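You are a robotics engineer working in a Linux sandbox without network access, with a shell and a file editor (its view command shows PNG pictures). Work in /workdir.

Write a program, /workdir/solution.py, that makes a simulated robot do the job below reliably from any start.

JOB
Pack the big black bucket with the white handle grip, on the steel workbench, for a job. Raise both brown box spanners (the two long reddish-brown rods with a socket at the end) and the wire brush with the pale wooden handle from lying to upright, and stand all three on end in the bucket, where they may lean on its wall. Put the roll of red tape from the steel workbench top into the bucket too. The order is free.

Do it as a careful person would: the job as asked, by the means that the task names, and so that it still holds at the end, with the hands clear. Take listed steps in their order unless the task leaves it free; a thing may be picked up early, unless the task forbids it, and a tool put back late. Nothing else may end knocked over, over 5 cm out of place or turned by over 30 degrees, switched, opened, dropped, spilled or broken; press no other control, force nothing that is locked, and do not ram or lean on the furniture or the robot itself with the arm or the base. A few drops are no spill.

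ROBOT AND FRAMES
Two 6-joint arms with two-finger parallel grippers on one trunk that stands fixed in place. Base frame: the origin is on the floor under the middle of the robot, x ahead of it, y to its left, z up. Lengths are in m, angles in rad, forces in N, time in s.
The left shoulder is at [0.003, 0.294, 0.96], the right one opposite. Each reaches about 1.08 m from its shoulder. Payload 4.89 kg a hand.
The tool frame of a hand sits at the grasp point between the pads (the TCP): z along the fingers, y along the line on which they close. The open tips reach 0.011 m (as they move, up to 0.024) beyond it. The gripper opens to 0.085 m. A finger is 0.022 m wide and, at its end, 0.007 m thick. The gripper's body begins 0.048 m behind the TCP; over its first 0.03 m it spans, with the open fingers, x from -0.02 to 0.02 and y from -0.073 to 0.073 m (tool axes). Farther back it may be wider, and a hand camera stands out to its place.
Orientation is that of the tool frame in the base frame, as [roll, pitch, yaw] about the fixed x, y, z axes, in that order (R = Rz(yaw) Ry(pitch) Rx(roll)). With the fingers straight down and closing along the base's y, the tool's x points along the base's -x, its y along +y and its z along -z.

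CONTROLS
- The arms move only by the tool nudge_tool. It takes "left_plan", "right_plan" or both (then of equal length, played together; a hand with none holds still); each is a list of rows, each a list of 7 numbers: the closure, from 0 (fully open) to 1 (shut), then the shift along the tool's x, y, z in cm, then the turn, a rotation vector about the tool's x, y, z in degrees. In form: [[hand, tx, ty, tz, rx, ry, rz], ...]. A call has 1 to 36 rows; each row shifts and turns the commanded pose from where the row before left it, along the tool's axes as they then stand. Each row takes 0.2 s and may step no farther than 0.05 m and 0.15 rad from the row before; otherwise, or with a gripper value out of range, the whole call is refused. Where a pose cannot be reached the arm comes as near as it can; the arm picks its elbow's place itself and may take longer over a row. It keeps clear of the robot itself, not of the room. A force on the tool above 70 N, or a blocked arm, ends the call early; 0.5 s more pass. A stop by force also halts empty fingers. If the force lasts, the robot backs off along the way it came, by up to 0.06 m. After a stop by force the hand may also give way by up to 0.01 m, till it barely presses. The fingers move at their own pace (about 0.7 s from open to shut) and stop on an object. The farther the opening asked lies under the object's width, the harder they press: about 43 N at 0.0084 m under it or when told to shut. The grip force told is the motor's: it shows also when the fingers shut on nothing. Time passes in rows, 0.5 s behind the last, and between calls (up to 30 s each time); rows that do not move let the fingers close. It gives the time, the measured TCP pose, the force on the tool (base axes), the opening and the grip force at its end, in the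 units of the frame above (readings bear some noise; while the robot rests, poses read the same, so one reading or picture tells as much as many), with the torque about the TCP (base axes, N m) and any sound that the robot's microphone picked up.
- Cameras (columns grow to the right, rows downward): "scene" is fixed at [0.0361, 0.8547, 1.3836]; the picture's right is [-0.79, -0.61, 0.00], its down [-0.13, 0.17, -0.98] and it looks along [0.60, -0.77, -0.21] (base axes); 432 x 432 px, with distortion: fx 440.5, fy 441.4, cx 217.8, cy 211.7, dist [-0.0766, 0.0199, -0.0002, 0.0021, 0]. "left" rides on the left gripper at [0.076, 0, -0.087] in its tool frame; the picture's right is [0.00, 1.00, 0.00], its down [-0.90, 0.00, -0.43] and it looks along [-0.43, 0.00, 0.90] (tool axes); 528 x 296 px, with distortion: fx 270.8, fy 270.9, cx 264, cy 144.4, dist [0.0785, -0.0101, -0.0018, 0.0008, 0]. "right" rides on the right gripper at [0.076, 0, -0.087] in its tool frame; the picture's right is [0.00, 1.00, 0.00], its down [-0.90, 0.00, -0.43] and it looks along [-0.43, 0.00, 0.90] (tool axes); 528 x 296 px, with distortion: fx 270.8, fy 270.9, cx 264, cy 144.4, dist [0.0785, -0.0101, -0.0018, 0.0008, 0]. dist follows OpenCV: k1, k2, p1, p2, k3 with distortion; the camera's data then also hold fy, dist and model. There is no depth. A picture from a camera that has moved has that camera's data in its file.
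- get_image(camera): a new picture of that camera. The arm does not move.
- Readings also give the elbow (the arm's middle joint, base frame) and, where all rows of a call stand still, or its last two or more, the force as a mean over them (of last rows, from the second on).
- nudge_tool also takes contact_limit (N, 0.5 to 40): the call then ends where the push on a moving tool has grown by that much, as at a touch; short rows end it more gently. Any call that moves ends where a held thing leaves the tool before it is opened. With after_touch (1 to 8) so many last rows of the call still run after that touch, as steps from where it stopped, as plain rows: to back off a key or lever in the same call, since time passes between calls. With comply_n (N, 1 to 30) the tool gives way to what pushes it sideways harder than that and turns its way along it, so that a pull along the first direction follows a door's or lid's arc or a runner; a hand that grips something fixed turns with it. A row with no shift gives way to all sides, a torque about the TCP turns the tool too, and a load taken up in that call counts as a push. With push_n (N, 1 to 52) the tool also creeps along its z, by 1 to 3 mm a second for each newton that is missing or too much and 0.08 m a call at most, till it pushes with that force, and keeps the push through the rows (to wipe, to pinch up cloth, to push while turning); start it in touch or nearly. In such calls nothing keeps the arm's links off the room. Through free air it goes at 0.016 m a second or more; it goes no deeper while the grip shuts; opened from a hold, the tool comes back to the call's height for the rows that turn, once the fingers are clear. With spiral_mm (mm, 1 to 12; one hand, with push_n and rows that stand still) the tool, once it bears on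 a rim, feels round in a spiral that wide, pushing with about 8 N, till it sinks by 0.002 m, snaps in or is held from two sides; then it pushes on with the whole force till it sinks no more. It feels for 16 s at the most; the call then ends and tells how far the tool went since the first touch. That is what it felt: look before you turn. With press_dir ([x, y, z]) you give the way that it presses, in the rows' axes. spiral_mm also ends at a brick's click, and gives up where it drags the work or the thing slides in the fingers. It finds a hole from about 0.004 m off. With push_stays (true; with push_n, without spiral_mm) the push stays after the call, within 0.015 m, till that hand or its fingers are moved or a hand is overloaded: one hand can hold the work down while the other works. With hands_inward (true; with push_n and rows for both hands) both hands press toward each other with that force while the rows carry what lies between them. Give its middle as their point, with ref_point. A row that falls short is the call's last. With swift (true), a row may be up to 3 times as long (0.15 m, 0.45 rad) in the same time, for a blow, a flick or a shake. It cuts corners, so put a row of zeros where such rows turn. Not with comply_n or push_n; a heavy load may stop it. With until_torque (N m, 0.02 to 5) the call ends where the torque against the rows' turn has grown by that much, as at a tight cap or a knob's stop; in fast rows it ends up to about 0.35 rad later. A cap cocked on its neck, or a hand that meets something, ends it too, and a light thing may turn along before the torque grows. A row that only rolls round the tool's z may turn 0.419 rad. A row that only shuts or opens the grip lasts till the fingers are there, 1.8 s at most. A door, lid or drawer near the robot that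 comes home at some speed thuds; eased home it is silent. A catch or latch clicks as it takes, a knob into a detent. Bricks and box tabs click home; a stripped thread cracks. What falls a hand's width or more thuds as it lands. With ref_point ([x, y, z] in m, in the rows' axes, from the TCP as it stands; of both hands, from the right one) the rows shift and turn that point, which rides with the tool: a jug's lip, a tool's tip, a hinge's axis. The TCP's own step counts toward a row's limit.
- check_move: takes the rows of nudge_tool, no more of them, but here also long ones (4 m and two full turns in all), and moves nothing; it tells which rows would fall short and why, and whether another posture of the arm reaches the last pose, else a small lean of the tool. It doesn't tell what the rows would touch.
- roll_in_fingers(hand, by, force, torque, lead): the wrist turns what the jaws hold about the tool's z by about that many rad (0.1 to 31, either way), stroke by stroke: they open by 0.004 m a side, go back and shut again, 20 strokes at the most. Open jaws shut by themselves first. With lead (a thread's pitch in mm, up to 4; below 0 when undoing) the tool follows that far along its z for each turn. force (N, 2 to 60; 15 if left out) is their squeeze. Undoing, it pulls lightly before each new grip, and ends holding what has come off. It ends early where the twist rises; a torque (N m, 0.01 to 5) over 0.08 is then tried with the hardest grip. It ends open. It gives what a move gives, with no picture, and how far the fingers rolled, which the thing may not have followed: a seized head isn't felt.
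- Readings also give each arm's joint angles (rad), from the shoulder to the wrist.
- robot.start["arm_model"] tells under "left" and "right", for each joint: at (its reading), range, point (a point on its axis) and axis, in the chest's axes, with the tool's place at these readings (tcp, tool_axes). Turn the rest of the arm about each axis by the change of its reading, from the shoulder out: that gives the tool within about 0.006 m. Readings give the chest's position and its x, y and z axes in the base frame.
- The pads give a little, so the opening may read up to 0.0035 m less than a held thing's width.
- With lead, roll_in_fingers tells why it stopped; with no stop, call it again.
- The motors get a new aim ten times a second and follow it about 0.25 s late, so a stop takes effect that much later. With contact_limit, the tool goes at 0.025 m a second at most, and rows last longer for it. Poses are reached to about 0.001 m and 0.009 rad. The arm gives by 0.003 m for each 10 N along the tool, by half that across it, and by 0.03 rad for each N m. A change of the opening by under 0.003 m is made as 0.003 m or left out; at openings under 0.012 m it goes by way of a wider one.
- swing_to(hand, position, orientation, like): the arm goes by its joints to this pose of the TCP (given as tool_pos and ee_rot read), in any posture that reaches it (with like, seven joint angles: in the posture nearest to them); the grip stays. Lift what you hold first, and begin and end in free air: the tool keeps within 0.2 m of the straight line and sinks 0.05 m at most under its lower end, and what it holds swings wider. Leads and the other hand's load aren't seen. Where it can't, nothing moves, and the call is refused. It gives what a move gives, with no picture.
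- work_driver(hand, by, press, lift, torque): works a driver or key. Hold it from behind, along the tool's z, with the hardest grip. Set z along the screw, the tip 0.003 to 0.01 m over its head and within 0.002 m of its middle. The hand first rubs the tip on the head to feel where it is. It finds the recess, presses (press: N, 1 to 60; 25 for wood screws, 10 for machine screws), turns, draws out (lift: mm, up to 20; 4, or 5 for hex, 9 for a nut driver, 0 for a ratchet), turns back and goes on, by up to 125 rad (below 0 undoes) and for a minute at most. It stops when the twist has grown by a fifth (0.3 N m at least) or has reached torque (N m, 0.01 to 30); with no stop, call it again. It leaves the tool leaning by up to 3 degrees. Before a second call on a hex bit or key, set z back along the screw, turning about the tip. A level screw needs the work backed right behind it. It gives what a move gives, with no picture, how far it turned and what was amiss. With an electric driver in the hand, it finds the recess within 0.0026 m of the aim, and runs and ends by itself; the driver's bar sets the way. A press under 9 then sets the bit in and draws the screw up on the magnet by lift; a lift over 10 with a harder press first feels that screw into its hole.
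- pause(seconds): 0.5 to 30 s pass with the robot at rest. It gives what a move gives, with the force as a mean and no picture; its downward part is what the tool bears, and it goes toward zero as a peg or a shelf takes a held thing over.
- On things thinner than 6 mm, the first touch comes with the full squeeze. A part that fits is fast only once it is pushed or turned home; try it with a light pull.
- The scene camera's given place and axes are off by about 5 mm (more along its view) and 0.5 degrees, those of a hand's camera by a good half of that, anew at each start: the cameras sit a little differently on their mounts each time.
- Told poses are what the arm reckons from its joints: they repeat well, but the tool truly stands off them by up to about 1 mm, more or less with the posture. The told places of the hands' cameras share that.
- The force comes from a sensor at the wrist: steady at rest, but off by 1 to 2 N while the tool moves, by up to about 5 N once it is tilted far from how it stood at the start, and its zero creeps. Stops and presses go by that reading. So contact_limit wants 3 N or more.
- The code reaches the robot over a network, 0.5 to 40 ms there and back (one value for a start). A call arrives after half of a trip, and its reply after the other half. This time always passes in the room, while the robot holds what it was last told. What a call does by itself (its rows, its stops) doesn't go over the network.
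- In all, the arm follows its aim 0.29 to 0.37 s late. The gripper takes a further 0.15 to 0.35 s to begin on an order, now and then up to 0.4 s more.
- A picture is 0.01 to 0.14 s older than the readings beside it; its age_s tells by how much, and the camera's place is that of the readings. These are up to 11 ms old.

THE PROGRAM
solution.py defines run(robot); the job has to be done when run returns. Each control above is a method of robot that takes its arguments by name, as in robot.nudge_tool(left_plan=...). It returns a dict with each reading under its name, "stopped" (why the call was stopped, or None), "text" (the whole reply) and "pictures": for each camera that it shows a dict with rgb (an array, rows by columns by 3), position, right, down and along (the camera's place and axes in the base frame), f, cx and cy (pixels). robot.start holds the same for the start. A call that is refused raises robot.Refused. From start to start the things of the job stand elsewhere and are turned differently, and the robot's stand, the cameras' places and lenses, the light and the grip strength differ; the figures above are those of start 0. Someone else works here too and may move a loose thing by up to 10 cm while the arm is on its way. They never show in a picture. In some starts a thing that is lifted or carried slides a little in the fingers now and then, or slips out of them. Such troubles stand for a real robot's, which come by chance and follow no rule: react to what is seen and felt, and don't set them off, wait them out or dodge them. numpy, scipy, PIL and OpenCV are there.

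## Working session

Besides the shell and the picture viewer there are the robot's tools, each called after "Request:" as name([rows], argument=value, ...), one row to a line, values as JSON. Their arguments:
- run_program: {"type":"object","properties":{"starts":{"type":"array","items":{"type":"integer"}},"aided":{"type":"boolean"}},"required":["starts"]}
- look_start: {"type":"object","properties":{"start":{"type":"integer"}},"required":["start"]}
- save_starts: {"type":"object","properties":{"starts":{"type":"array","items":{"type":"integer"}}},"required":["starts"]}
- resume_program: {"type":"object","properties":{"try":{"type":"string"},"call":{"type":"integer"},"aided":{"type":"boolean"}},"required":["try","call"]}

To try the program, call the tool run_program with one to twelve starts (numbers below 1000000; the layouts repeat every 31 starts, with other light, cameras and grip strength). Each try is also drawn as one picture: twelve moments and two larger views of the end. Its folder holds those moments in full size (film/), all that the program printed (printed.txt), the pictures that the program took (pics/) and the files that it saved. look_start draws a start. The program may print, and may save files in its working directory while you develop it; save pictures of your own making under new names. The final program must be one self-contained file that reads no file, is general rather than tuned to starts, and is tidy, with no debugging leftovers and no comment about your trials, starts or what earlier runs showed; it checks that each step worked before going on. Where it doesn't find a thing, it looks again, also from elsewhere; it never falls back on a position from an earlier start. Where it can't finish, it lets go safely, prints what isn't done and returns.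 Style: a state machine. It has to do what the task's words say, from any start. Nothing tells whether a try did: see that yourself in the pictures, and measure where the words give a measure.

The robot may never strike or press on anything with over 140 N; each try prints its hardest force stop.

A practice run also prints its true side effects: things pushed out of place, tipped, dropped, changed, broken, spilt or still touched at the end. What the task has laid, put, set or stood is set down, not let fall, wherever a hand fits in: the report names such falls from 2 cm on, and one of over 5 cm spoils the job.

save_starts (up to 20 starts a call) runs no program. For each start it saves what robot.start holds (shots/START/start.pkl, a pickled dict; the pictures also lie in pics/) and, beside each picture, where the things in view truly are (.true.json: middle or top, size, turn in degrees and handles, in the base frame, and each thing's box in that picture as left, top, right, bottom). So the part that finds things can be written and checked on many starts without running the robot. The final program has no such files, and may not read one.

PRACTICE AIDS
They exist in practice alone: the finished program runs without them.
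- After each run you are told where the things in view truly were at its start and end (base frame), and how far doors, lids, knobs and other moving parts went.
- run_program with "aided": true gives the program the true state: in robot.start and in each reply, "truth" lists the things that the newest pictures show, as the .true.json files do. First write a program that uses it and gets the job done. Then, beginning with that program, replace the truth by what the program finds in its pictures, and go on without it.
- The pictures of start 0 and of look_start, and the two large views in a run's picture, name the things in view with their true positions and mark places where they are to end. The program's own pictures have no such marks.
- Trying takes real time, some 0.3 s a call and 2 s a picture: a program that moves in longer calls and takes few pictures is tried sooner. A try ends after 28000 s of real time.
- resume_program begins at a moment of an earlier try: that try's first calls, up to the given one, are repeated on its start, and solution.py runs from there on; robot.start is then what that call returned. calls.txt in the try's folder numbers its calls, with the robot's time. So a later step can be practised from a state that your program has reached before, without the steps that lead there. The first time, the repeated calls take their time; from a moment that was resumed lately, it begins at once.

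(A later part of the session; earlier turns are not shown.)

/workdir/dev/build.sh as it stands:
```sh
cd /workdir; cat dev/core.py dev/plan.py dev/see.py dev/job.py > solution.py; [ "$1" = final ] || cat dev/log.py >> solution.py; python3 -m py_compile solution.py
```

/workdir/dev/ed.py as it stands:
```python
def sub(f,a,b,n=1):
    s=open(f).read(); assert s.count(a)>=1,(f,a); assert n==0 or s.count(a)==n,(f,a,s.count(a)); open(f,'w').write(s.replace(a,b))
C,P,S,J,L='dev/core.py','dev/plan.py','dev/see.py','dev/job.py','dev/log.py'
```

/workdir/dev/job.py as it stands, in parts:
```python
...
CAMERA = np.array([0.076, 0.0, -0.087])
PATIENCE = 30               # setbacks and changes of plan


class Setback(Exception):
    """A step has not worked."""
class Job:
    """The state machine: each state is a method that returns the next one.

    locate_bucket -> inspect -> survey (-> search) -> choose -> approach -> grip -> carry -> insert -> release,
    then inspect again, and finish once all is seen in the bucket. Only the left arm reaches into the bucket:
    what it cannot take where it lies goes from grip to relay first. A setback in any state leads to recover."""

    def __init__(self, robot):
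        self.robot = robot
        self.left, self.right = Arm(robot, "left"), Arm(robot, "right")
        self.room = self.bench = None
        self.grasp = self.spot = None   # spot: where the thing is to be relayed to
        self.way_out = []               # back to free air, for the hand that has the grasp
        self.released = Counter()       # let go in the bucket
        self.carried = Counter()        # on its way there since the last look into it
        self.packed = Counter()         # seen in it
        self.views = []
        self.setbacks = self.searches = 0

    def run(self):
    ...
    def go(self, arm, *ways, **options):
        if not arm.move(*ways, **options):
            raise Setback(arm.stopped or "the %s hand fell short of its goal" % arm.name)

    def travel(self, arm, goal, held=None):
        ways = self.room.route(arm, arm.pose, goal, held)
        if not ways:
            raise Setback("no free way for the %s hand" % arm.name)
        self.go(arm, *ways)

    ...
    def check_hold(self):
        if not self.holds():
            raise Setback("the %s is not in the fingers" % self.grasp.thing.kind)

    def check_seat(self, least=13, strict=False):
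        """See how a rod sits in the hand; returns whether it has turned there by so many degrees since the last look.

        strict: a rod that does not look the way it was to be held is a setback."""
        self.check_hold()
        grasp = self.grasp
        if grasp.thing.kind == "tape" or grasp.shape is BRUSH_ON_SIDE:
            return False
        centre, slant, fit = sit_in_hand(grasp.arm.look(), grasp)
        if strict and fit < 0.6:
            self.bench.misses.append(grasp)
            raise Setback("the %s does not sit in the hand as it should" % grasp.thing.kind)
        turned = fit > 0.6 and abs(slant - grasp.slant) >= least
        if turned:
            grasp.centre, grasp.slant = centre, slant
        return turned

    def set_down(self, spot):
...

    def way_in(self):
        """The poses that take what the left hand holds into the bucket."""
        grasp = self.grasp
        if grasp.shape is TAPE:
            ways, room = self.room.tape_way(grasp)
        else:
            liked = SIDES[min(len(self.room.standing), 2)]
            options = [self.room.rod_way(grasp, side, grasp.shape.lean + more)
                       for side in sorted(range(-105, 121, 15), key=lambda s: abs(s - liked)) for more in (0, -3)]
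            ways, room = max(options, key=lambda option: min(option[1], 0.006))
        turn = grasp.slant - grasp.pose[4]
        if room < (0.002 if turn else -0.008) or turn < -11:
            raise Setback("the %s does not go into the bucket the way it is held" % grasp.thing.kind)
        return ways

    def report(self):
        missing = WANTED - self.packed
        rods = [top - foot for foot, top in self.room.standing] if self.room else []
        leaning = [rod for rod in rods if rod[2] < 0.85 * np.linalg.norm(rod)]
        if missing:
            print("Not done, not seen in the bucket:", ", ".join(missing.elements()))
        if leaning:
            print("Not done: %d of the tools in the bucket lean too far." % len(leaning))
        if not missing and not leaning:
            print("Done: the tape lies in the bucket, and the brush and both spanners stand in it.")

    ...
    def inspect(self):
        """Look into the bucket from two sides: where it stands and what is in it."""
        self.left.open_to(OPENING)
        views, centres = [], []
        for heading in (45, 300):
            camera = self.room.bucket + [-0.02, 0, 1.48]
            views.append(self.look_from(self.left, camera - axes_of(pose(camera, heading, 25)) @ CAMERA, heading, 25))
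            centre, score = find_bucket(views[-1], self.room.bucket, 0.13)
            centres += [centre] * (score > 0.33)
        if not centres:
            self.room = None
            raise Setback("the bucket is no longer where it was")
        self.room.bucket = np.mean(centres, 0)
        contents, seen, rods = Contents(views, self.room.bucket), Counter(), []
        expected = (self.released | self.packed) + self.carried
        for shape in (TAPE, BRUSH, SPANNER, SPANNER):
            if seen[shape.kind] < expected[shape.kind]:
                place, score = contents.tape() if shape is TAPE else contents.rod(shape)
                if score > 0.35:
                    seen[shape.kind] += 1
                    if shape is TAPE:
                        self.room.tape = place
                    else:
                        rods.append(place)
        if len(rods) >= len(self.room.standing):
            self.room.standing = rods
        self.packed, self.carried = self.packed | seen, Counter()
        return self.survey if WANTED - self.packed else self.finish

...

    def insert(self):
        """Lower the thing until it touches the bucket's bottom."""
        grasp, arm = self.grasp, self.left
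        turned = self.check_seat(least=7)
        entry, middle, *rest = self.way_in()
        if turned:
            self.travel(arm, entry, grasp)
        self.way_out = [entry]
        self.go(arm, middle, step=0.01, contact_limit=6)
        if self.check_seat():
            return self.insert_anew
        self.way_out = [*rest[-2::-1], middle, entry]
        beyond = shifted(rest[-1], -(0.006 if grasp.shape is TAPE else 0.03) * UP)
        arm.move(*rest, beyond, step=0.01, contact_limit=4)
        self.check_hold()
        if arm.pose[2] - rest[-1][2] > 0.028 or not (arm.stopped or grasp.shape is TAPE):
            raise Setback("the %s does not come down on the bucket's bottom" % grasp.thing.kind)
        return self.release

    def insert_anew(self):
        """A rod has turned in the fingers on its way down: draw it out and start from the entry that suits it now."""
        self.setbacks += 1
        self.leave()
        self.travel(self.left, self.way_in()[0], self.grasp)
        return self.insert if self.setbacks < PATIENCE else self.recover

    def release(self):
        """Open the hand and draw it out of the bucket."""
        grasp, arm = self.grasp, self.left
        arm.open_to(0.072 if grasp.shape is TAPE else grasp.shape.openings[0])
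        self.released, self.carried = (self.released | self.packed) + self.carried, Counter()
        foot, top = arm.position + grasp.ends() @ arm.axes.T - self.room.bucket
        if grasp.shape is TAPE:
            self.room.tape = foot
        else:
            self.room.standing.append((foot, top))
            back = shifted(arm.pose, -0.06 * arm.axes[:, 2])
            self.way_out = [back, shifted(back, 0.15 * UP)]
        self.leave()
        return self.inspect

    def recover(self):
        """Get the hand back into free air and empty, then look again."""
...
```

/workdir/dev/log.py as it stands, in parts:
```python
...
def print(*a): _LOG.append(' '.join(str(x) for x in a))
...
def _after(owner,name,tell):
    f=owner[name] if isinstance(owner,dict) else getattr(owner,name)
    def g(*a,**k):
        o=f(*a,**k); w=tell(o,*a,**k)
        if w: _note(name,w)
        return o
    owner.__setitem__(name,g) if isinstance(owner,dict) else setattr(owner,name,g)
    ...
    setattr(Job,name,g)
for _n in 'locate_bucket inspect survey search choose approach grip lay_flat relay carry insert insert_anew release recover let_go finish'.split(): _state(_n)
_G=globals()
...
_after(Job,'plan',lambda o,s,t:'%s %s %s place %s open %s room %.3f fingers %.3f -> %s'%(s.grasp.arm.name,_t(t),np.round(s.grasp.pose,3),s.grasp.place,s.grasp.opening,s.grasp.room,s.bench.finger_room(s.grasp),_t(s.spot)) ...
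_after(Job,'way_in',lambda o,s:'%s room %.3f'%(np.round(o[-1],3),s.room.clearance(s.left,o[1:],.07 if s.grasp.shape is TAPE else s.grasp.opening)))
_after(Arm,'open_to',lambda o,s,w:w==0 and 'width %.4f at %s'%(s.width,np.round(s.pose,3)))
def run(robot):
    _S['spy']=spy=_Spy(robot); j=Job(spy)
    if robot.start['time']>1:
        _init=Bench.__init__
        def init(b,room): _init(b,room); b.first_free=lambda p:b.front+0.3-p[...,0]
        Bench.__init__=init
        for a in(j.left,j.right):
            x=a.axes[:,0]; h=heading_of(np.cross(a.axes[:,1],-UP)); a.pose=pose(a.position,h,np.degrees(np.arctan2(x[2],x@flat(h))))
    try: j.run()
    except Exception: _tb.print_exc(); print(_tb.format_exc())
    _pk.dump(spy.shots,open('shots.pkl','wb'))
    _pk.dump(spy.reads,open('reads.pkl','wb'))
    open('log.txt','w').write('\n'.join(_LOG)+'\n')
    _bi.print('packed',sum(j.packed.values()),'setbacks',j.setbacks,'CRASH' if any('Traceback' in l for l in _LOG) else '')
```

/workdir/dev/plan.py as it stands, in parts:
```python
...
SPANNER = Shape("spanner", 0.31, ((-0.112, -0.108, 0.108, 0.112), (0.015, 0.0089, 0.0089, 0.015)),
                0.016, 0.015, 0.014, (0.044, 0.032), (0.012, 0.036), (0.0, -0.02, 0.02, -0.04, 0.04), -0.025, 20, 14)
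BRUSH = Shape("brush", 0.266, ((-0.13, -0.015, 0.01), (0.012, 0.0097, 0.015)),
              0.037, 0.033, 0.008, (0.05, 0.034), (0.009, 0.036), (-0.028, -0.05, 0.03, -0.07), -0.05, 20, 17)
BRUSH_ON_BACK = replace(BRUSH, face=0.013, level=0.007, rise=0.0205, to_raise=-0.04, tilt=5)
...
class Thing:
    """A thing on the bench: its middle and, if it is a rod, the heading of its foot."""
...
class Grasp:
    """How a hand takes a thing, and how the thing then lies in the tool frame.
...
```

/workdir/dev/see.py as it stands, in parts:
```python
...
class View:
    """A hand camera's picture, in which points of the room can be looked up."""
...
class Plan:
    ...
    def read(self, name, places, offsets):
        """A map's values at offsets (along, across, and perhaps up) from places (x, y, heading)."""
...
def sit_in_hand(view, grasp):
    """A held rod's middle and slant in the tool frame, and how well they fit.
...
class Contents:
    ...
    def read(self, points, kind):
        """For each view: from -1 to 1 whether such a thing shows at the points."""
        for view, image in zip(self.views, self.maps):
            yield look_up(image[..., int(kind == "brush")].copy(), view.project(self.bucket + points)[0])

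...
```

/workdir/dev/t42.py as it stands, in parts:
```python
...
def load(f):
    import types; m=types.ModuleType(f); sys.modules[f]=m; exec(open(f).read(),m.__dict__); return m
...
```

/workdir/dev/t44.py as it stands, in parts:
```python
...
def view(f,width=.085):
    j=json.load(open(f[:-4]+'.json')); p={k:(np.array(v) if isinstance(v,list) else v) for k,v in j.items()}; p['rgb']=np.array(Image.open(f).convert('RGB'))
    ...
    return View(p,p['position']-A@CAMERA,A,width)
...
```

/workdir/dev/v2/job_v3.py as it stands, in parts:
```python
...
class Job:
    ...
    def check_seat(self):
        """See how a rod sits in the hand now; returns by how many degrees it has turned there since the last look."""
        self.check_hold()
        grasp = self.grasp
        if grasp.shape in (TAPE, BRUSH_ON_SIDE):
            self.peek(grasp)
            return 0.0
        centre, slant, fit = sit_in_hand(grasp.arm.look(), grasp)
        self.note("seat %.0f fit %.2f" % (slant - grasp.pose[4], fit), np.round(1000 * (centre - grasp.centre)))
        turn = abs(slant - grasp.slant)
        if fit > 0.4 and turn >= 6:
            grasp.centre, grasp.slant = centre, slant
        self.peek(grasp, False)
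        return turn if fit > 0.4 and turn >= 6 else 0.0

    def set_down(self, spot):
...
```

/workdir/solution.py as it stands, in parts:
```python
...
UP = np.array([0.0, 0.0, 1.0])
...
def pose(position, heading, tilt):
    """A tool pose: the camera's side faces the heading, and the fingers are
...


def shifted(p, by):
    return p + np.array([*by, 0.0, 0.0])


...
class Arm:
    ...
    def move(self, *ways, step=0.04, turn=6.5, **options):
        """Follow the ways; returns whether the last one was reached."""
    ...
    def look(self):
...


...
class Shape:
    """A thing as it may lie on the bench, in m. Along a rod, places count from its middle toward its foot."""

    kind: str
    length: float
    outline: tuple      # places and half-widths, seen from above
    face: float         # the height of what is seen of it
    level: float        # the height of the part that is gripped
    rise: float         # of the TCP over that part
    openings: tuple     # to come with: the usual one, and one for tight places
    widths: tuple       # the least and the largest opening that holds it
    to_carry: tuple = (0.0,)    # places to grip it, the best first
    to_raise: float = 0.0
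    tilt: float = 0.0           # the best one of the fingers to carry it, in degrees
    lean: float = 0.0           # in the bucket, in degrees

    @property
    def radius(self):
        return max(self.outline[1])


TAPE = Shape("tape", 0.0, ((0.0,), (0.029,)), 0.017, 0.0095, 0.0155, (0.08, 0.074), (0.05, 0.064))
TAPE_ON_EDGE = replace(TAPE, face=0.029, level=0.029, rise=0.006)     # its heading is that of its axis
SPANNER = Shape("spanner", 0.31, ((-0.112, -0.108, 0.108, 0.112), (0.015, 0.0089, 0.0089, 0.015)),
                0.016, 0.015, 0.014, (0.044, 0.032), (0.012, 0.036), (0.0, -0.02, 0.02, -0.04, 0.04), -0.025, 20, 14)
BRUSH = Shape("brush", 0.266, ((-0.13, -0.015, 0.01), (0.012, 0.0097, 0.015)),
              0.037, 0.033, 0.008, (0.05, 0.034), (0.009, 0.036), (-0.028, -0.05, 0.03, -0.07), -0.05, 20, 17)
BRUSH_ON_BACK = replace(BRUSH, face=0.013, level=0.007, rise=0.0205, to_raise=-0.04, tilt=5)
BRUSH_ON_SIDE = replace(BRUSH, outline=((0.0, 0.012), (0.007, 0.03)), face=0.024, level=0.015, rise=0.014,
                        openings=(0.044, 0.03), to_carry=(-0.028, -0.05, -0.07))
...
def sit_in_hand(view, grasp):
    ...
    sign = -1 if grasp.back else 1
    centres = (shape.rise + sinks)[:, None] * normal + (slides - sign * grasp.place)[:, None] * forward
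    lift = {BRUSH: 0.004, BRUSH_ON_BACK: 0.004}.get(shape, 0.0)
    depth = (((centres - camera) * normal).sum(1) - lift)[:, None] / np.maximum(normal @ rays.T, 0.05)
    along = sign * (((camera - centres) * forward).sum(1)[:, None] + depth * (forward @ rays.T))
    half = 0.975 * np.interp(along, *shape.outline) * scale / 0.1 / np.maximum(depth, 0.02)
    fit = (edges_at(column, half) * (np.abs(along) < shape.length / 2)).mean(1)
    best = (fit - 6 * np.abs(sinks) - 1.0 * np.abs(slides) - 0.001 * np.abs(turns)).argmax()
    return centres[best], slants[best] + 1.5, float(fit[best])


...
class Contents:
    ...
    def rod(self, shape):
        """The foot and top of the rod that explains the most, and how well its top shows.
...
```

```bash
cd /workdir
cat > dev/t46.py <<'E'
# in-hand estimate vs truth at the insert looks
exec(open('dev/t44.py').read().split("if __name__")[0])
import pickle,re,collections
class R: start=pickle.load(open(sorted(glob.glob('shots/*/start.pkl'))[0],'rb'))
j=Job(R); E=collections.defaultdict(list)
for d in sorted(sum([glob.glob(f'runs/{p}*') for p in sys.argv[1:]],[])):
    S=pickle.load(open(d+'/shots.pkl','rb')); log=open(d+'/log.txt').read().split('\n')
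    for s in S:
        if s['state'] not in('insert','touch_down') or s['width']>.04: continue
        t=min([t for t in s['truth'] if t['name'] in('box spanner','wire brush')],key=lambda t:np.linalg.norm(t['centre']-s['pos']),default=None)
        if t is None or np.linalg.norm(t['centre']-s['pos'])>.09: continue
        last=[l for l in log if 'find_again close' in l and int(l[1:].split()[0])<s['n']][-1]
        if 'SIDE' in last: continue
        sh=SPANNER if 'spanner' in t['name'] else BRUSH_ON_BACK if 'BACK' in last else BRUSH
        tool=-np.degrees(np.arccos(-s['axes'][2,2])); lean=90-t['tilt']
        if s['pos'][2]>1.3 or lean<2 or lean>40: continue
        g=Grasp(j.left,Thing(sh,(.7,0),70),0,40,sh.to_raise,.05); c,sl,f=sit_in_hand(View(s['pic'],s['pos'],s['axes'],s['width']),g)
        E[sh.kind+('B' if sh is BRUSH_ON_BACK else ''),'half' if s['pos'][2]>1.1 else 'low'].append((tool+90-lean-40,sl-40,f))
for k,v in E.items():
    v=np.array(v); e=v[:,1]-v[:,0]; print(k,len(v),'err mean %.1f sd %.1f min %.0f max %.0f'%(e.mean(),e.std(),e.min(),e.max()),'fit min %.2f'%v[:,2].min(),'| true turns >3:',[(round(a),round(b)) for a,b,_ in v if abs(a)>3])
E
python3 dev/t46.py 016 017 021 023
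```

```text
('spanner', 'half') 91 err mean -1.0 sd 2.6 min -7 max 17 fit min 0.40 | true turns >3: [(5, 6), (15, 10), (-15, 2), (5, 0)]
('brush', 'half') 43 err mean -2.4 sd 1.2 min -5 max -0 fit min 0.68 | true turns >3: [(4, 2), (-5, -8), (7, 4), (5, 2), (4, 0), (5, 4), (5, 4), (6, 2)]
```

```bash
cd /workdir && for f in core plan see job; do cp dev/$f.py dev/v2/${f}_v6.py; done && python3 - <<'E'
exec(open('dev/ed.py').read())
sub(S,'''    return centres[best], slants[best] + 1.5, float(fit[best])''','''    return centres[best], slants[best] + (3.5 if shape is BRUSH else 2.0), float(fit[best])''')
sub(P,'''    lean: float = 0.0           # in the bucket, in degrees
''','''    lean: float = 0.0           # in the bucket, in degrees
    play: float = 0.0           # the turn in the fingers from which it would not settle against the wall, in degrees
''')
sub(P,'''-0.025, 20, 14)''','''-0.025, 20, 14, 7)''')
sub(P,'''-0.05, 20, 17)''','''-0.05, 20, 18, 4)''')
s=open(P).read()
print([l for l in s.split('\n') if len(l)>120])
sub(P,'''                0.016, 0.015, 0.014, (0.044, 0.032), (0.012, 0.036), (0.0, -0.02, 0.02, -0.04, 0.04), -0.025, 20, 14, 7)''',
'''                face=0.016, level=0.015, rise=0.014, openings=(0.044, 0.032), widths=(0.012, 0.036),
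                to_carry=(0.0, -0.02, 0.02, -0.04, 0.04), to_raise=-0.025, tilt=20, lean=14, play=7)''')
sub(P,'''              0.037, 0.033, 0.008, (0.05, 0.034), (0.009, 0.036), (-0.028, -0.05, 0.03, -0.07), -0.05, 20, 18, 4)''',
'''              face=0.037, level=0.033, rise=0.008, openings=(0.05, 0.034), widths=(0.009, 0.036),
              to_carry=(-0.028, -0.05, 0.03, -0.07), to_raise=-0.05, tilt=20, lean=18, play=4)''')
sub(P,'''TAPE = Shape("tape", 0.0, ((0.0,), (0.029,)), 0.017, 0.0095, 0.0155, (0.08, 0.074), (0.05, 0.064))''',
'''TAPE = Shape("tape", 0.0, ((0.0,), (0.029,)),
             face=0.017, level=0.0095, rise=0.0155, openings=(0.08, 0.074), widths=(0.05, 0.064))''')
sub(P,'''BRUSH_ON_BACK = replace(BRUSH, face=0.013, level=0.007, rise=0.0205, to_raise=-0.04, tilt=5)''',
'''BRUSH_ON_BACK = replace(BRUSH, face=0.013, level=0.007, rise=0.0205, to_raise=-0.04, tilt=5, play=7)''')

sub(J,'''    def check_seat(self, least=13, strict=False):
        """See how a rod sits in the hand; returns whether it has turned there by so many degrees since the last look.
''','''    def check_seat(self, least=FAR_TURN, strict=False):
        """See how a rod sits in the hand; returns how far it has turned there, if by so many degrees at least.
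''')
sub(J,'''        if grasp.thing.kind == "tape" or grasp.shape is BRUSH_ON_SIDE:
            return False
''','''        if grasp.thing.kind == "tape" or grasp.shape is BRUSH_ON_SIDE:
            return 0
''')
sub(J,'''        turned = fit > 0.6 and abs(slant - grasp.slant) >= least
        if turned:
            grasp.centre, grasp.slant = centre, slant
        return turned
''','''        turn = abs(slant - grasp.slant)
        if fit < 0.6 or turn < least:
            return 0
        grasp.centre, grasp.slant = centre, slant
        return turn
''')
sub(J,'''PATIENCE = 30               # setbacks and changes of plan
''','''FAR_TURN = 13               # of a rod in the fingers, in degrees: too much to make up for inside the bucket
PATIENCE = 30               # setbacks and changes of plan
''')
sub(J,'''    def way_in(self):
        """The poses that take what the left hand holds into the bucket."""''','''    def way_in(self, sides=range(-105, 121, 15)):
        """The poses that take what the left hand holds into the bucket, a rod to the best of these sides."""''')
sub(J,'''for side in sorted(range(-105, 121, 15), key=lambda s: abs(s - liked)) for more in (0, -3)]''','''for side in sorted(sides, key=lambda s: abs(s - liked)) for more in (0, -3)]''')
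s=open(J).read()
a,b=s.index('    def insert(self):'),s.index('    def insert_anew(self):')
s=s[:a]+'''    def insert(self):
        """Lower the thing halfway into the bucket."""
        grasp, arm = self.grasp, self.left
        turned = self.check_seat(grasp.shape.play)
        entry, middle, *_ = self.way_in()
        if turned:
            self.travel(arm, entry, grasp)
        self.way_out = [entry]
        self.go(arm, middle, step=0.01, contact_limit=6)
        return self.insert_anew if self.check_seat(grasp.shape.play) >= FAR_TURN else self.touch_down

    def touch_down(self):
        """Lower the thing until it touches the bottom. A rod that has turned in the fingers meanwhile is set again."""
        grasp, arm = self.grasp, self.left
        entry, middle, above, end = self.way_in(sides=[arm.pose[3] - 180])
        self.way_out = [above, middle, entry]
        beyond = shifted(end, -(0.006 if grasp.shape is TAPE else 0.03) * UP)
        arm.move(above, end, beyond, step=0.01, contact_limit=4)
        self.check_hold()
        if arm.pose[2] - end[2] > 0.028 or not (arm.stopped or grasp.shape is TAPE):
            raise Setback("the %s does not come down on the bucket's bottom" % grasp.thing.kind)
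        turn = self.check_seat(grasp.shape.play + 1)
        if not turn or self.setbacks >= PATIENCE:
            return self.release
        if turn >= FAR_TURN:
            return self.insert_anew
        self.setbacks += 1
        self.go(arm, shifted(arm.pose, 0.05 * UP), step=0.01)
        return self.touch_down

'''+s[b:]
open(J,'w').write(s)
sub(J,'''        """A rod has turned in the fingers on its way down: draw it out and start from the entry that suits it now."""''',
'''        """A rod has turned far in the fingers on its way down: draw it out to the entry that suits it now."""''')
sub(J,'''    locate_bucket -> inspect -> survey (-> search) -> choose -> approach -> grip -> carry -> insert -> release,
    then inspect again, and finish once all is seen in the bucket. Only the left arm reaches into the bucket:
    what it cannot take where it lies goes from grip to relay first. A setback in any state leads to recover."""''',
'''    locate_bucket -> inspect -> survey (-> search) -> choose -> approach -> grip -> carry -> insert -> touch_down
    -> release, then inspect again, and finish once all is seen in the bucket. Only the left arm reaches into it:
    what that cannot take where it lies goes from grip to relay first. A setback in any state leads to recover."""''')
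# toppled rods
sub(J,'''        self.views = []
        self.setbacks = self.searches = 0
''','''        self.tops = []                  # of the rods, where they were let go
        self.views = []
        self.setbacks = self.searches = self.toppled = 0
''')
sub(J,'''        rods = [top - foot for foot, top in self.room.standing] if self.room else []
        leaning = [rod for rod in rods if rod[2] < 0.85 * np.linalg.norm(rod)]
''','')
sub(J,'''        if leaning:
            print("Not done: %d of the tools in the bucket lean too far." % len(leaning))
        if not missing and not leaning:
''','''        if self.toppled:
            print("Not done: %d of the tools in the bucket do not stand as they were put." % self.toppled)
        if not missing and not self.toppled:
''')
sub(J,'''    def report(self):''','''    def stands(self, foot, top):
        """Whether a rod seen in the bucket is upright, with its top on a side where one was let go."""
        upright = (top - foot)[2] > 0.85 * np.linalg.norm(top - foot)
        return upright and any(np.linalg.norm(top - put) < 0.14 for put in self.tops)

    def report(self):''')
sub(J,'''        self.packed, self.carried = self.packed | seen, Counter()
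''','''        self.toppled = sum(not self.stands(*rod) for rod in rods)
        self.packed, self.carried = self.packed | seen, Counter()
''')
sub(J,'''            self.room.standing.append((foot, top))
''','''            self.room.standing.append((foot, top))
            self.tops.append(top)
''')
sub(L,'carry insert insert_anew','carry insert touch_down insert_anew')
sub(L,"_after(Job,'way_in',lambda o,s:","_after(Job,'way_in',lambda o,s,**k:")
sub(L,"'setbacks',j.setbacks,","'setbacks',j.setbacks,'toppled',j.toppled,")
E
sh dev/build.sh final; awk 'length>120{print NR": "$0}' solution.py; sh dev/build.sh; sed -n '/def way_in/,/return ways/p' dev/job.py
```

```text
[]
    def way_in(self, sides=range(-105, 121, 15)):
        """The poses that take what the left hand holds into the bucket, a rod to the best of these sides."""
        grasp = self.grasp
        if grasp.shape is TAPE:
            ways, room = self.room.tape_way(grasp)
        else:
            liked = SIDES[min(len(self.room.standing), 2)]
            options = [self.room.rod_way(grasp, side, grasp.shape.lean + more)
                       for side in sorted(sides, key=lambda s: abs(s - liked)) for more in (0, -3)]
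            ways, room = max(options, key=lambda option: min(option[1], 0.006))
        turn = grasp.slant - grasp.pose[4]
        if room < (0.002 if turn else -0.008) or turn < -11:
            raise Setback("the %s does not go into the bucket the way it is held" % grasp.thing.kind)
        return ways
```

Request:
run_program(starts=[216,205,207,220,128,130,123,105], aided=true)

```text
start 216: the program ran to its end; ended at 775 s after 328 calls; force stops 0; side effects: none; picture: runs/026_start216/film.png
truly, at the start (base frame, m): box spanner middle [0.842, -0.462, 0.865], turned -82.0 degrees; bucket middle [0.76, 0.31, 0.982], turned -90.0 degrees; box spanner middle [0.86, -0.135, 0.865], turned -90.0 degrees; wire brush middle [0.77, -0.113, 0.87], turned 110.0 degrees; insulating tape middle [0.751, 0.111, 0.859], turned 12.0 degrees; bucket handle middle [0.627, 0.31, 1.088], turned to 93.0 degrees (shut 93.0, open -93.0)
truly, at the end (base frame, m): box spanner middle [0.801, 0.231, 1.007], turned 117.0 degrees; bucket middle [0.758, 0.309, 0.982], turned -91.0 degrees; box spanner middle [0.844, 0.329, 1.007], turned -167.0 degrees; wire brush middle [0.76, 0.392, 0.982], turned -90.0 degrees; insulating tape middle [0.727, 0.295, 0.863], turned -36.0 degrees; bucket handle middle [0.626, 0.312, 1.088], turned to 93.0 degrees (shut 93.0, open -93.0)
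truly, parts that move: bucket handle turns from 93 (shut) to -93 (open) degrees: 93 at the start, 93 to 93 on the way, 93 at the end; bench vice jaw slides from 0 (shut) to 80 (open) mm: 60 at the start, 60 to 60 on the way, 60 at the end; ball valve lever turns from 0 (shut) to 90 (open) degrees: 0 at the start, 0 to 0 on the way, 0 at the end; right workbench drawer slides from 0 (shut) to 360 (open) mm: 0 at the start, 0 to 0 on the way, 0 at the end; carton flap turns from -90 (shut) to 172 (open) degrees: 115.6 at the start, 20 to 125.5 on the way, 20 at the end; bench vice screw turns from 0 (shut) to 4800 (open) degrees: 3600 at the start, 3600 to 3600 on the way, 3600 at the end; carton flap turns from -90 (shut) to 172 (open) degrees: 115.6 at the start, 115.6 to 115.6 on the way, 115.6 at the end; carton flap turns from -90 (shut) to 172 (open) degrees: 125.5 at the start, 125.5 to 125.5 on the way, 125.5 at the end
packed 4 setbacks 6 toppled 0

start 205: the program ran to its end; ended at 486 s after 189 calls; force stops 0; side effects: none; picture: runs/026_start205/film.png
truly, at the start (base frame, m): box spanner middle [0.682, -0.456, 0.865], turned -118.0 degrees; bucket middle [0.66, 0.36, 0.982], turned -90.0 degrees; box spanner middle [0.76, -0.085, 0.865], turned -90.0 degrees; wire brush middle [0.653, -0.091, 0.87], turned -99.0 degrees; insulating tape middle [0.587, 0.109, 0.859], turned 100.0 degrees; bucket handle middle [0.527, 0.36, 1.088], turned to 93.0 degrees (shut 93.0, open -93.0)
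truly, at the end (base frame, m): box spanner middle [0.707, 0.285, 1.007], turned 121.0 degrees; bucket middle [0.66, 0.361, 0.982], turned -90.0 degrees; box spanner middle [0.661, 0.447, 1.007], turned -89.0 degrees; wire brush middle [0.753, 0.381, 0.984], turned -165.0 degrees; insulating tape middle [0.626, 0.347, 0.863], turned 68.0 degrees; bucket handle middle [0.527, 0.361, 1.088], turned to 93.0 degrees (shut 93.0, open -93.0); bench vice jaw middle [0.614, -0.68, 0.953], slid to 0.06 (shut 0.0, open 0.08)
truly, parts that move: bucket handle turns from 93 (shut) to -93 (open) degrees: 93 at the start, 93 to 93 on the way, 93 at the end; bench vice jaw slides from 0 (shut) to 80 (open) mm: 60 at the start, 60 to 60 on the way, 60 at the end; ball valve lever turns from 0 (shut) to 90 (open) degrees: 0 at the start, 0 to 0 on the way, 0 at the end; left workbench drawer slides from 0 (shut) to 360 (open) mm: 0 at the start, 0 to 0 on the way, 0 at the end; carton flap turns from -90 (shut) to 172 (open) degrees: 115.6 at the start, 20 to 115.6 on the way, 20 at the end; bench vice screw turns from 0 (shut) to 4800 (open) degrees: 3600 at the start, 3600 to 3600 on the way, 3600 at the end; carton flap turns from -90 (shut) to 172 (open) degrees: 115.6 at the start, 115.6 to 115.6 on the way, 115.6 at the end; carton flap turns from -90 (shut) to 172 (open) degrees: 125.5 at the start, 125.5 to 125.5 on the way, 125.5 at the end
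packed 4 setbacks 0 toppled 0

start 207: the program ran to its end; ended at 592 s after 248 calls; force stops 0; side effects: none; picture: runs/026_start207/film.png
truly, at the start (base frame, m): box spanner middle [0.794, -0.405, 0.865], turned -102.0 degrees; bucket middle [0.71, 0.36, 0.982], turned -90.0 degrees; box spanner middle [0.826, -0.058, 0.865], turned -89.0 degrees; wire brush middle [0.697, -0.081, 0.87], turned -106.0 degrees; insulating tape middle [0.751, 0.135, 0.859], turned 130.0 degrees; bucket handle middle [0.577, 0.36, 1.088], turned to 93.0 degrees (shut 93.0, open -93.0)
truly, at the end (base frame, m): box spanner middle [0.753, 0.284, 1.007], turned 121.0 degrees; bucket middle [0.71, 0.361, 0.982], turned -90.0 degrees; box spanner middle [0.711, 0.447, 1.006], turned -91.0 degrees; wire brush middle [0.777, 0.372, 0.984], turned -166.0 degrees; insulating tape middle [0.673, 0.344, 0.863], turned 108.0 degrees; bucket handle middle [0.577, 0.361, 1.088], turned to 93.0 degrees (shut 93.0, open -93.0)
truly, parts that move: bucket handle turns from 93 (shut) to -93 (open) degrees: 93 at the start, 93 to 93 on the way, 93 at the end; bench vice jaw slides from 0 (shut) to 80 (open) mm: 60 at the start, 60 to 60 on the way, 60 at the end; ball valve lever turns from 0 (shut) to 90 (open) degrees: 0 at the start, 0 to 0 on the way, 0 at the end; left workbench drawer slides from 0 (shut) to 360 (open) mm: 0 at the start, 0 to 0 on the way, 0 at the end; right workbench drawer slides from 0 (shut) to 360 (open) mm: 0 at the start, 0 to 0 on the way, 0 at the end; carton flap turns from -90 (shut) to 172 (open) degrees: 115.6 at the start, 20 to 115.6 on the way, 20 at the end; carton flap turns from -90 (shut) to 172 (open) degrees: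 115.6 at the start, 115.6 to 115.6 on the way, 115.6 at the end; carton flap turns from -90 (shut) to 172 (open) degrees: 125.5 at the start, 125.5 to 125.5 on the way, 125.5 at the end
packed 4 setbacks 3 toppled 0

start 220: the program ran to its end; ended at 653 s after 266 calls; force stops 0; side effects: none; picture: runs/026_start220/film.png
truly, at the start (base frame, m): box spanner middle [0.729, -0.455, 0.865], turned -109.0 degrees; bucket middle [0.71, 0.31, 0.982], turned -90.0 degrees; box spanner middle [0.738, -0.131, 0.865], turned -75.0 degrees; wire brush middle [0.632, -0.132, 0.87], turned -83.0 degrees; insulating tape middle [0.805, 0.093, 0.859], turned 19.0 degrees; bucket handle middle [0.577, 0.31, 1.088], turned to 93.0 degrees (shut 93.0, open -93.0)
truly, at the end (base frame, m): box spanner middle [0.754, 0.237, 1.007], turned 126.0 degrees; bucket middle [0.708, 0.31, 0.982], turned -91.0 degrees; box spanner middle [0.707, 0.398, 1.007], turned -89.0 degrees; wire brush middle [0.796, 0.331, 0.984], turned -165.0 degrees; insulating tape middle [0.67, 0.296, 0.863], turned 126.0 degrees; bucket handle middle [0.576, 0.312, 1.088], turned to 93.0 degrees (shut 93.0, open -93.0)
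truly, parts that move: bucket handle turns from 93 (shut) to -93 (open) degrees: 93 at the start, 93 to 93 on the way, 93 at the end; bench vice jaw slides from 0 (shut) to 80 (open) mm: 60 at the start, 60 to 60 on the way, 60 at the end; ball valve lever turns from 0 (shut) to 90 (open) degrees: 0 at the start, 0 to 0 on the way, 0 at the end; carton flap turns from -90 (shut) to 172 (open) degrees: 115.6 at the start, 20 to 115.6 on the way, 20 at the end; bench vice screw turns from 0 (shut) to 4800 (open) degrees: 3600 at the start, 3600 to 3600 on the way, 3600 at the end; carton flap turns from -90 (shut) to 172 (open) degrees: 115.6 at the start, 115.6 to 115.6 on the way, 115.6 at the end; carton flap turns from -90 (shut) to 172 (open) degrees: 125.5 at the start, 125.5 to 125.5 on the way, 125.5 at the end
packed 4 setbacks 3 toppled 0

start 128: the program ran to its end; ended at 867 s after 396 calls; force stops 0; side effects: wire brush on the floor; picture: runs/026_start128/film.png
truly, at the start (base frame, m): box spanner middle [0.713, -0.443, 0.865], turned -118.0 degrees; bucket middle [0.66, 0.41, 0.982], turned -90.0 degrees; box spanner middle [0.76, -0.035, 0.865], turned -90.0 degrees; wire brush middle [0.602, -0.002, 0.87], turned -101.0 degrees; insulating tape middle [0.691, 0.129, 0.859], turned 79.0 degrees; bucket handle middle [0.527, 0.41, 1.088], turned to 93.0 degrees (shut 93.0, open -93.0)
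truly, at the end (base frame, m): box spanner middle [0.708, 0.335, 1.007], turned 123.0 degrees; bucket middle [0.66, 0.41, 0.982], turned -90.0 degrees; box spanner middle [0.663, 0.495, 1.006], turned 90.0 degrees; wire brush middle [0.358, 0.127, 0.018], turned -17.0 degrees; insulating tape middle [0.637, 0.387, 0.863], turned -19.0 degrees; bucket handle middle [0.527, 0.41, 1.088], turned to 93.0 degrees (shut 93.0, open -93.0); bench vice jaw middle [0.614, -0.63, 0.953], slid to 0.06 (shut 0.0, open 0.08); bench vice screw middle [0.474, -0.63, 0.874], turned to 3600.0 degrees (shut 0.0, open 4800.0)
truly, parts that move: bucket handle turns from 93 (shut) to -93 (open) degrees: 93 at the start, 93 to 93 on the way, 93 at the end; bench vice jaw slides from 0 (shut) to 80 (open) mm: 60 at the start, 60 to 60 on the way, 60 at the end; bench vice screw turns from 0 (shut) to 4800 (open) degrees: 3600 at the start, 3600 to 3600 on the way, 3600 at the end; ball valve lever turns from 0 (shut) to 90 (open) degrees: 0 at the start, 0 to 0 on the way, 0 at the end; left workbench drawer slides from 0 (shut) to 360 (open) mm: 0 at the start, 0 to 0 on the way, 0 at the end; right workbench drawer slides from 0 (shut) to 360 (open) mm: 0 at the start, 0 to 0 on the way, 0 at the end; carton flap turns from -90 (shut) to 172 (open) degrees: 115.6 at the start, 20 to 125.5 on the way, 125.5 at the end; carton flap turns from -90 (shut) to 172 (open) degrees: 115.6 at the start, 115.6 to 115.6 on the way, 115.6 at the end
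packed 3 setbacks 13 toppled 0

start 130: the program ran to its end; ended at 513 s after 207 calls; force stops 0; side effects: none; picture: runs/026_start130/film.png
truly, at the start (base frame, m): box spanner middle [0.747, -0.442, 0.865], turned -95.0 degrees; bucket middle [0.71, 0.36, 0.982], turned -90.0 degrees; box spanner middle [0.81, -0.085, 0.865], turned -90.0 degrees; wire brush middle [0.715, -0.083, 0.87], turned -85.0 degrees; insulating tape middle [0.768, 0.122, 0.859], turned 171.0 degrees; bucket handle middle [0.577, 0.36, 1.088], turned to 93.0 degrees (shut 93.0, open -93.0)
truly, at the end (base frame, m): box spanner middle [0.758, 0.285, 1.007], turned 125.0 degrees; bucket middle [0.71, 0.36, 0.982], turned -90.0 degrees; box spanner middle [0.711, 0.446, 1.006], turned -89.0 degrees; wire brush middle [0.802, 0.383, 0.984], turned -165.0 degrees; insulating tape middle [0.674, 0.345, 0.863], turned 131.0 degrees; bucket handle middle [0.577, 0.361, 1.088], turned to 93.0 degrees (shut 93.0, open -93.0)
truly, parts that move: bucket handle turns from 93 (shut) to -93 (open) degrees: 93 at the start, 93 to 93 on the way, 93 at the end; bench vice jaw slides from 0 (shut) to 80 (open) mm: 60 at the start, 60 to 60 on the way, 60 at the end; ball valve lever turns from 0 (shut) to 90 (open) degrees: 0 at the start, 0 to 0 on the way, 0 at the end; right workbench drawer slides from 0 (shut) to 360 (open) mm: 0 at the start, 0 to 0 on the way, 0 at the end; carton flap turns from -90 (shut) to 172 (open) degrees: 115.6 at the start, 20 to 115.6 on the way, 20 at the end; bench vice screw turns from 0 (shut) to 4800 (open) degrees: 3600 at the start, 3600 to 3600 on the way, 3600 at the end; carton flap turns from -90 (shut) to 172 (open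) degrees: 115.6 at the start, 115.6 to 115.6 on the way, 115.6 at the end; carton flap turns from -90 (shut) to 172 (open) degrees: 125.5 at the start, 125.5 to 125.5 on the way, 125.5 at the end
packed 4 setbacks 1 toppled 0

start 123: the program ran to its end; ended at 645 s after 268 calls; force stops 0; side effects: none; picture: runs/026_start123/film.png
truly, at the start (base frame, m): box spanner middle [0.842, -0.462, 0.865], turned -82.0 degrees; bucket middle [0.76, 0.31, 0.982], turned -90.0 degrees; box spanner middle [0.86, -0.135, 0.865], turned -90.0 degrees; wire brush middle [0.77, -0.113, 0.87], turned 110.0 degrees; insulating tape middle [0.751, 0.111, 0.859], turned 12.0 degrees; bucket handle middle [0.627, 0.31, 1.088], turned to 93.0 degrees (shut 93.0, open -93.0)
truly, at the end (base frame, m): box spanner middle [0.804, 0.237, 1.007], turned 123.0 degrees; bucket middle [0.758, 0.31, 0.982], turned -91.0 degrees; box spanner middle [0.759, 0.396, 1.006], turned -89.0 degrees; wire brush middle [0.847, 0.333, 0.984], turned -165.0 degrees; insulating tape middle [0.728, 0.299, 0.863], turned -80.0 degrees; bucket handle middle [0.626, 0.312, 1.088], turned to 93.0 degrees (shut 93.0, open -93.0)
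truly, parts that move: bucket handle turns from 93 (shut) to -93 (open) degrees: 93 at the start, 93 to 93 on the way, 93 at the end; bench vice jaw slides from 0 (shut) to 80 (open) mm: 60 at the start, 60 to 60 on the way, 60 at the end; ball valve lever turns from 0 (shut) to 90 (open) degrees: 0 at the start, 0 to 0 on the way, 0 at the end; carton flap turns from -90 (shut) to 172 (open) degrees: 115.6 at the start, 20 to 115.6 on the way, 115.6 at the end; bench vice screw turns from 0 (shut) to 4800 (open) degrees: 3600 at the start, 3600 to 3600 on the way, 3600 at the end; carton flap turns from -90 (shut) to 172 (open) degrees: 115.6 at the start, 115.6 to 115.6 on the way, 115.6 at the end; carton flap turns from -90 (shut) to 172 (open) degrees: 125.5 at the start, 125.5 to 125.5 on the way, 125.5 at the end
packed 4 setbacks 4 toppled 0

start 105: the program ran to its end; ended at 571 s after 231 calls; force stops 0; side effects: none; picture: runs/026_start105/film.png
truly, at the start (base frame, m): box spanner middle [0.86, -0.465, 0.865], turned -90.0 degrees; bucket middle [0.76, 0.31, 0.982], turned -90.0 degrees; box spanner middle [0.86, -0.135, 0.865], turned -90.0 degrees; wire brush middle [0.704, -0.247, 0.87], turned 71.0 degrees; insulating tape middle [0.692, -0.043, 0.859], turned -174.0 degrees; bucket handle middle [0.627, 0.31, 1.088], turned to 93.0 degrees (shut 93.0, open -93.0)
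truly, at the end (base frame, m): box spanner middle [0.819, 0.234, 1.009], turned -35.0 degrees; bucket middle [0.758, 0.31, 0.982], turned -91.0 degrees; box spanner middle [0.76, 0.398, 1.007], turned 91.0 degrees; wire brush middle [0.839, 0.332, 0.982], turned -165.0 degrees; insulating tape middle [0.729, 0.296, 0.863], turned 99.0 degrees; bucket handle middle [0.626, 0.313, 1.088], turned to 93.0 degrees (shut 93.0, open -93.0)
truly, parts that move: bucket handle turns from 93 (shut) to -93 (open) degrees: 93 at the start, 93 to 93 on the way, 93 at the end; bench vice jaw slides from 0 (shut) to 80 (open) mm: 60 at the start, 60 to 60 on the way, 60 at the end; ball valve lever turns from 0 (shut) to 90 (open) degrees: 0 at the start, 0 to 0 on the way, 0 at the end; left workbench drawer slides from 0 (shut) to 360 (open) mm: 0 at the start, 0 to 0 on the way, 0 at the end; carton flap turns from -90 (shut) to 172 (open) degrees: 115.6 at the start, 20 to 115.6 on the way, 115.6 at the end; bench vice screw turns from 0 (shut) to 4800 (open) degrees: 3600 at the start, 3600 to 3600 on the way, 3600 at the end; carton flap turns from -90 (shut) to 172 (open) degrees: 115.6 at the start, 115.6 to 115.6 on the way, 115.6 at the end; carton flap turns from -90 (shut) to 172 (open) degrees: 125.5 at the start, 125.5 to 125.5 on the way, 125.5 at the end
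packed 4 setbacks 3 toppled 0
```

```bash
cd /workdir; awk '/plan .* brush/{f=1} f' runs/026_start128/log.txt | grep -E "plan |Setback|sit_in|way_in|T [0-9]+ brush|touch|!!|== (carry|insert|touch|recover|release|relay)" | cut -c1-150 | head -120
```

```text
[218 529s] plan right brush (0.603 0.005) 260 s0.88 [  0.607   0.033   0.891 260.     20.   ] place -0.028 open 0.034 room 0.096 fingers 0.011 -> brus
[225 547s] == relay
   !! call 226 stopped in row 4 (right hand): the held thing left the tool; [0.6044, 0.031, 0.9759] [-0.7, 0.4, -1.0]
Setback: stopped in row 4 (right hand): the held thing left the tool; the commanded pose is now the measured one
[226 548s] == recover
      T 231 brush [0.358, 0.127, 0.018] yaw -17.0 tilt 178 [-0.005, 0.041]
[259 611s] plan right brush BACK (0.915 -0.215) 127 s0.58 [  0.897  -0.191   0.878 126.8     5.   ] place 0.03 open 0.034 room 0.061 fingers 0.011 -> 
   .. touch 263 stopped in row 16 (right hand): the force on the tool change [0.8906, -0.2096, 0.9298] [-1.0, -0.3, 1.7]
Setback: stopped in row 16 (right hand): the force on the tool changed by as much as was asked; the commanded pose now lies on the row's line, as far 
[263 625s] == recover
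[271 634s] plan right brush BACK (0.914 -0.214) 127 s0.58 [  0.93   -0.236   0.878 307.      5.   ] place -0.028 open 0.034 room 0.049 fingers 0.007 -
Setback: the brush at (0.91, -0.21) is no longer there
[274 642s] == recover
[281 651s] plan right brush BACK (0.914 -0.211) 127 s0.57 [  0.896  -0.187   0.878 127.      5.   ] place 0.03 open 0.034 room 0.060 fingers 0.011 -> 
Setback: the brush at (0.91, -0.23) is no longer there
[286 664s] == recover
[294 673s] plan right brush BACK (0.905 -0.218) 123 s0.57 [  0.888  -0.192   0.878 122.6     5.   ] place 0.03 open 0.034 room 0.050 fingers 0.011 -> 
Setback: the brush at (0.91, -0.22) is no longer there
[299 685s] == recover
[307 694s] plan right brush BACK (0.914 -0.214) 130 s0.56 [  0.895  -0.191   0.878 310.      5.   ] place 0.03 open 0.034 room 0.096 fingers 0.011 -> 
Setback: the brush at (0.91, -0.21) is no longer there
[310 702s] == recover
[341 764s] plan right brush BACK (0.912 -0.214) 127 s0.57 [  0.942  -0.254   0.878 307.     20.   ] place -0.05 open 0.034 room 0.111 fingers 0.006 ->
Setback: the brush at (0.91, -0.21) is no longer there
[344 772s] == recover
[351 782s] plan right brush BACK (0.914 -0.214) 127 s0.58 [  0.956  -0.27    0.878 307.     20.   ] place -0.07 open 0.034 room 0.075 fingers 0.000 ->
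Setback: the brush at (0.91, -0.21) is no longer there
[354 790s] == recover
[361 800s] plan right brush BACK (0.913 -0.213) 127 s0.57 [  0.895  -0.189   0.878 127.      5.   ] place 0.03 open 0.034 room 0.064 fingers 0.012 -> 
Setback: the brush at (0.91, -0.23) is no longer there
[366 812s] == recover
[374 821s] plan right brush BACK (0.906 -0.218) 122 s0.58 [  0.943  -0.278   0.878 302.     20.   ] place -0.07 open 0.034 room 0.103 fingers 0.006 ->
Setback: the brush at (0.91, -0.22) is no longer there
[377 829s] == recover
```

```bash
cd /workdir && grep -E "find_again (over|close) (brush BACK|None)" runs/026_start128/log.txt | cut -c1-90 | head -16; echo; for s in 216 205 207 220 130 123 105; do echo "== $s"; awk '/== carry/{o=""} /== (carry|insert|touch_down|insert_anew|release|recover)/{o=o" "substr($4,1,8)} /sit_in_hand/{o=o" "$4"("$6")"} /Setback/{print "   ", substr($0,1,95)} /== release/{if(o~/\(/)print "  ",o}' runs/026_start$s/log.txt; done; python3 dev/t46.py 026
```

```text
[262 617s] find_again over brush BACK (0.909 -0.234) 124 s0.55 [ -6. -19.]
[274 642s] find_again over None None
[284 657s] find_again over brush BACK (0.910 -0.231) 125 s0.53 [ -4. -20.]
[286 664s] find_again close None None
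[297 679s] find_again over brush BACK (0.910 -0.225) 127 s0.53 [ 5. -7.]
[299 685s] find_again close None None
[310 702s] find_again over None None
[344 772s] find_again over None None
[354 790s] find_again over None None
[364 805s] find_again over brush BACK (0.911 -0.235) 126 s0.54 [ -3. -22.]
[366 812s] find_again close None None
[377 829s] find_again over None None

== 216
    carry 1(0.86) insert 0(0.86) 4(0.87) touch_do 2(0.31) release
    Setback: stopped in row 4 (right hand): the held thing left the tool; the commanded pose is now
    carry 2(0.73) insert 4(0.64) 2(0.80) touch_do 6(0.71) touch_do 4(0.74) release
    Setback: stopped in row 7 (left hand): the held thing left the tool; the commanded pose is now 
    Setback: stopped in row 5 (left hand): the held thing left the tool; the commanded pose is now 
    Setback: stopped in row 4 (right hand): the held thing left the tool; the commanded pose is now
    Setback: the spanner is not in the fingers
    carry 3(1.00) insert -1(0.97) 1(0.75) touch_do 7(0.35) release
== 205
    carry 3(0.88) insert 4(0.95) 0(0.83) touch_do -13(0.20) release
    carry 3(0.83) insert 2(1.08) 1(0.85) touch_do 11(0.29) release
    carry 4(0.74) insert 8(0.56) 6(0.75) touch_do 10(0.76) release
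== 207
    Setback: stopped in row 5 (left hand): the held thing left the tool; the commanded pose is now 
    carry 3(0.84) insert -2(0.84) 4(0.90) touch_do 9(0.42) release
    Setback: the spanner at (0.77, -0.29) is no longer there
    carry 3(0.94) insert -2(1.00) 2(0.88) touch_do -6(0.20) release
    Setback: stopped in row 4 (right hand): the held thing left the tool; the commanded pose is now
    carry -3(0.79) insert 12(0.60) 4(0.72) touch_do 6(0.61) release
== 220
    Setback: stopped in row 8 (left hand): the held thing left the tool; the commanded pose is now 
    Setback: stopped in row 6 (left hand): the held thing left the tool; the commanded pose is now 
    carry 3(0.90) insert 3(0.89) -4(0.77) touch_do -16(0.20) release
    Setback: stopped in row 9 (left hand): the held thing left the tool; the commanded pose is now 
    carry 4(0.81) insert 2(0.89) -2(0.75) touch_do -11(0.15) release
    carry 0(0.83) insert -0(0.64) 2(0.75) touch_do 4(0.78) release
== 130
    carry 5(0.80) insert 3(0.92) 2(0.87) touch_do 8(0.46) release
    carry 5(0.83) insert 0(0.82) 0(0.77) touch_do 10(0.27) release
    Setback: stopped in row 4 (right hand): the held thing left the tool; the commanded pose is now
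    carry 0(0.78) insert 0(0.64) -0(0.79) touch_do 4(0.78) release
== 123
    Setback: stopped in row 6 (right hand): the held thing left the tool; the commanded pose is now
    Setback: stopped in row 4 (right hand): the held thing left the tool; the commanded pose is now
    Setback: stopped in row 5 (left hand): the held thing left the tool; the commanded pose is now 
    carry 6(0.85) insert -1(0.84) -1(0.89) touch_do 2(0.29) release
    Setback: stopped in row 4 (right hand): the held thing left the tool; the commanded pose is now
    carry 2(0.87) insert 4(0.92) 1(0.82) touch_do 3(0.28) release
    carry 2(0.84) insert 4(0.64) 2(0.75) touch_do 4(0.70) release
== 105
    Setback: stopped in row 5 (left hand): the held thing left the tool; the commanded pose is now 
    Setback: stopped in row 7 (left hand): the held thing left the tool; the commanded pose is now 
    carry 3(0.96) insert 20(0.82) 8(0.79) touch_do 22(0.21) release
    carry 2(0.96) insert 0(0.90) 1(0.82) touch_do -7(0.15) release
    carry 4(0.72) insert 4(0.65) 4(0.72) touch_do 6(0.73) touch_do 4(0.74) release
('spanner', 'half') 15 err mean -0.4 sd 3.0 min -9 max 4 fit min 0.74 | true turns >3: [(17, 8)]
('spanner', 'low') 15 err mean 0.1 sd 8.7 min -17 max 11 fit min 0.15 | true turns >3: [(16, 22), (3, 3)]
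('brush', 'half') 6 err mean 0.1 sd 0.7 min -0 max 1 fit min 0.72 | true turns >3: [(6, 6)]
('brush', 'low') 8 err mean 3.0 sd 1.0 min 1 max 4 fit min 0.70 | true turns >3: [(5, 10), (3, 4)]
```

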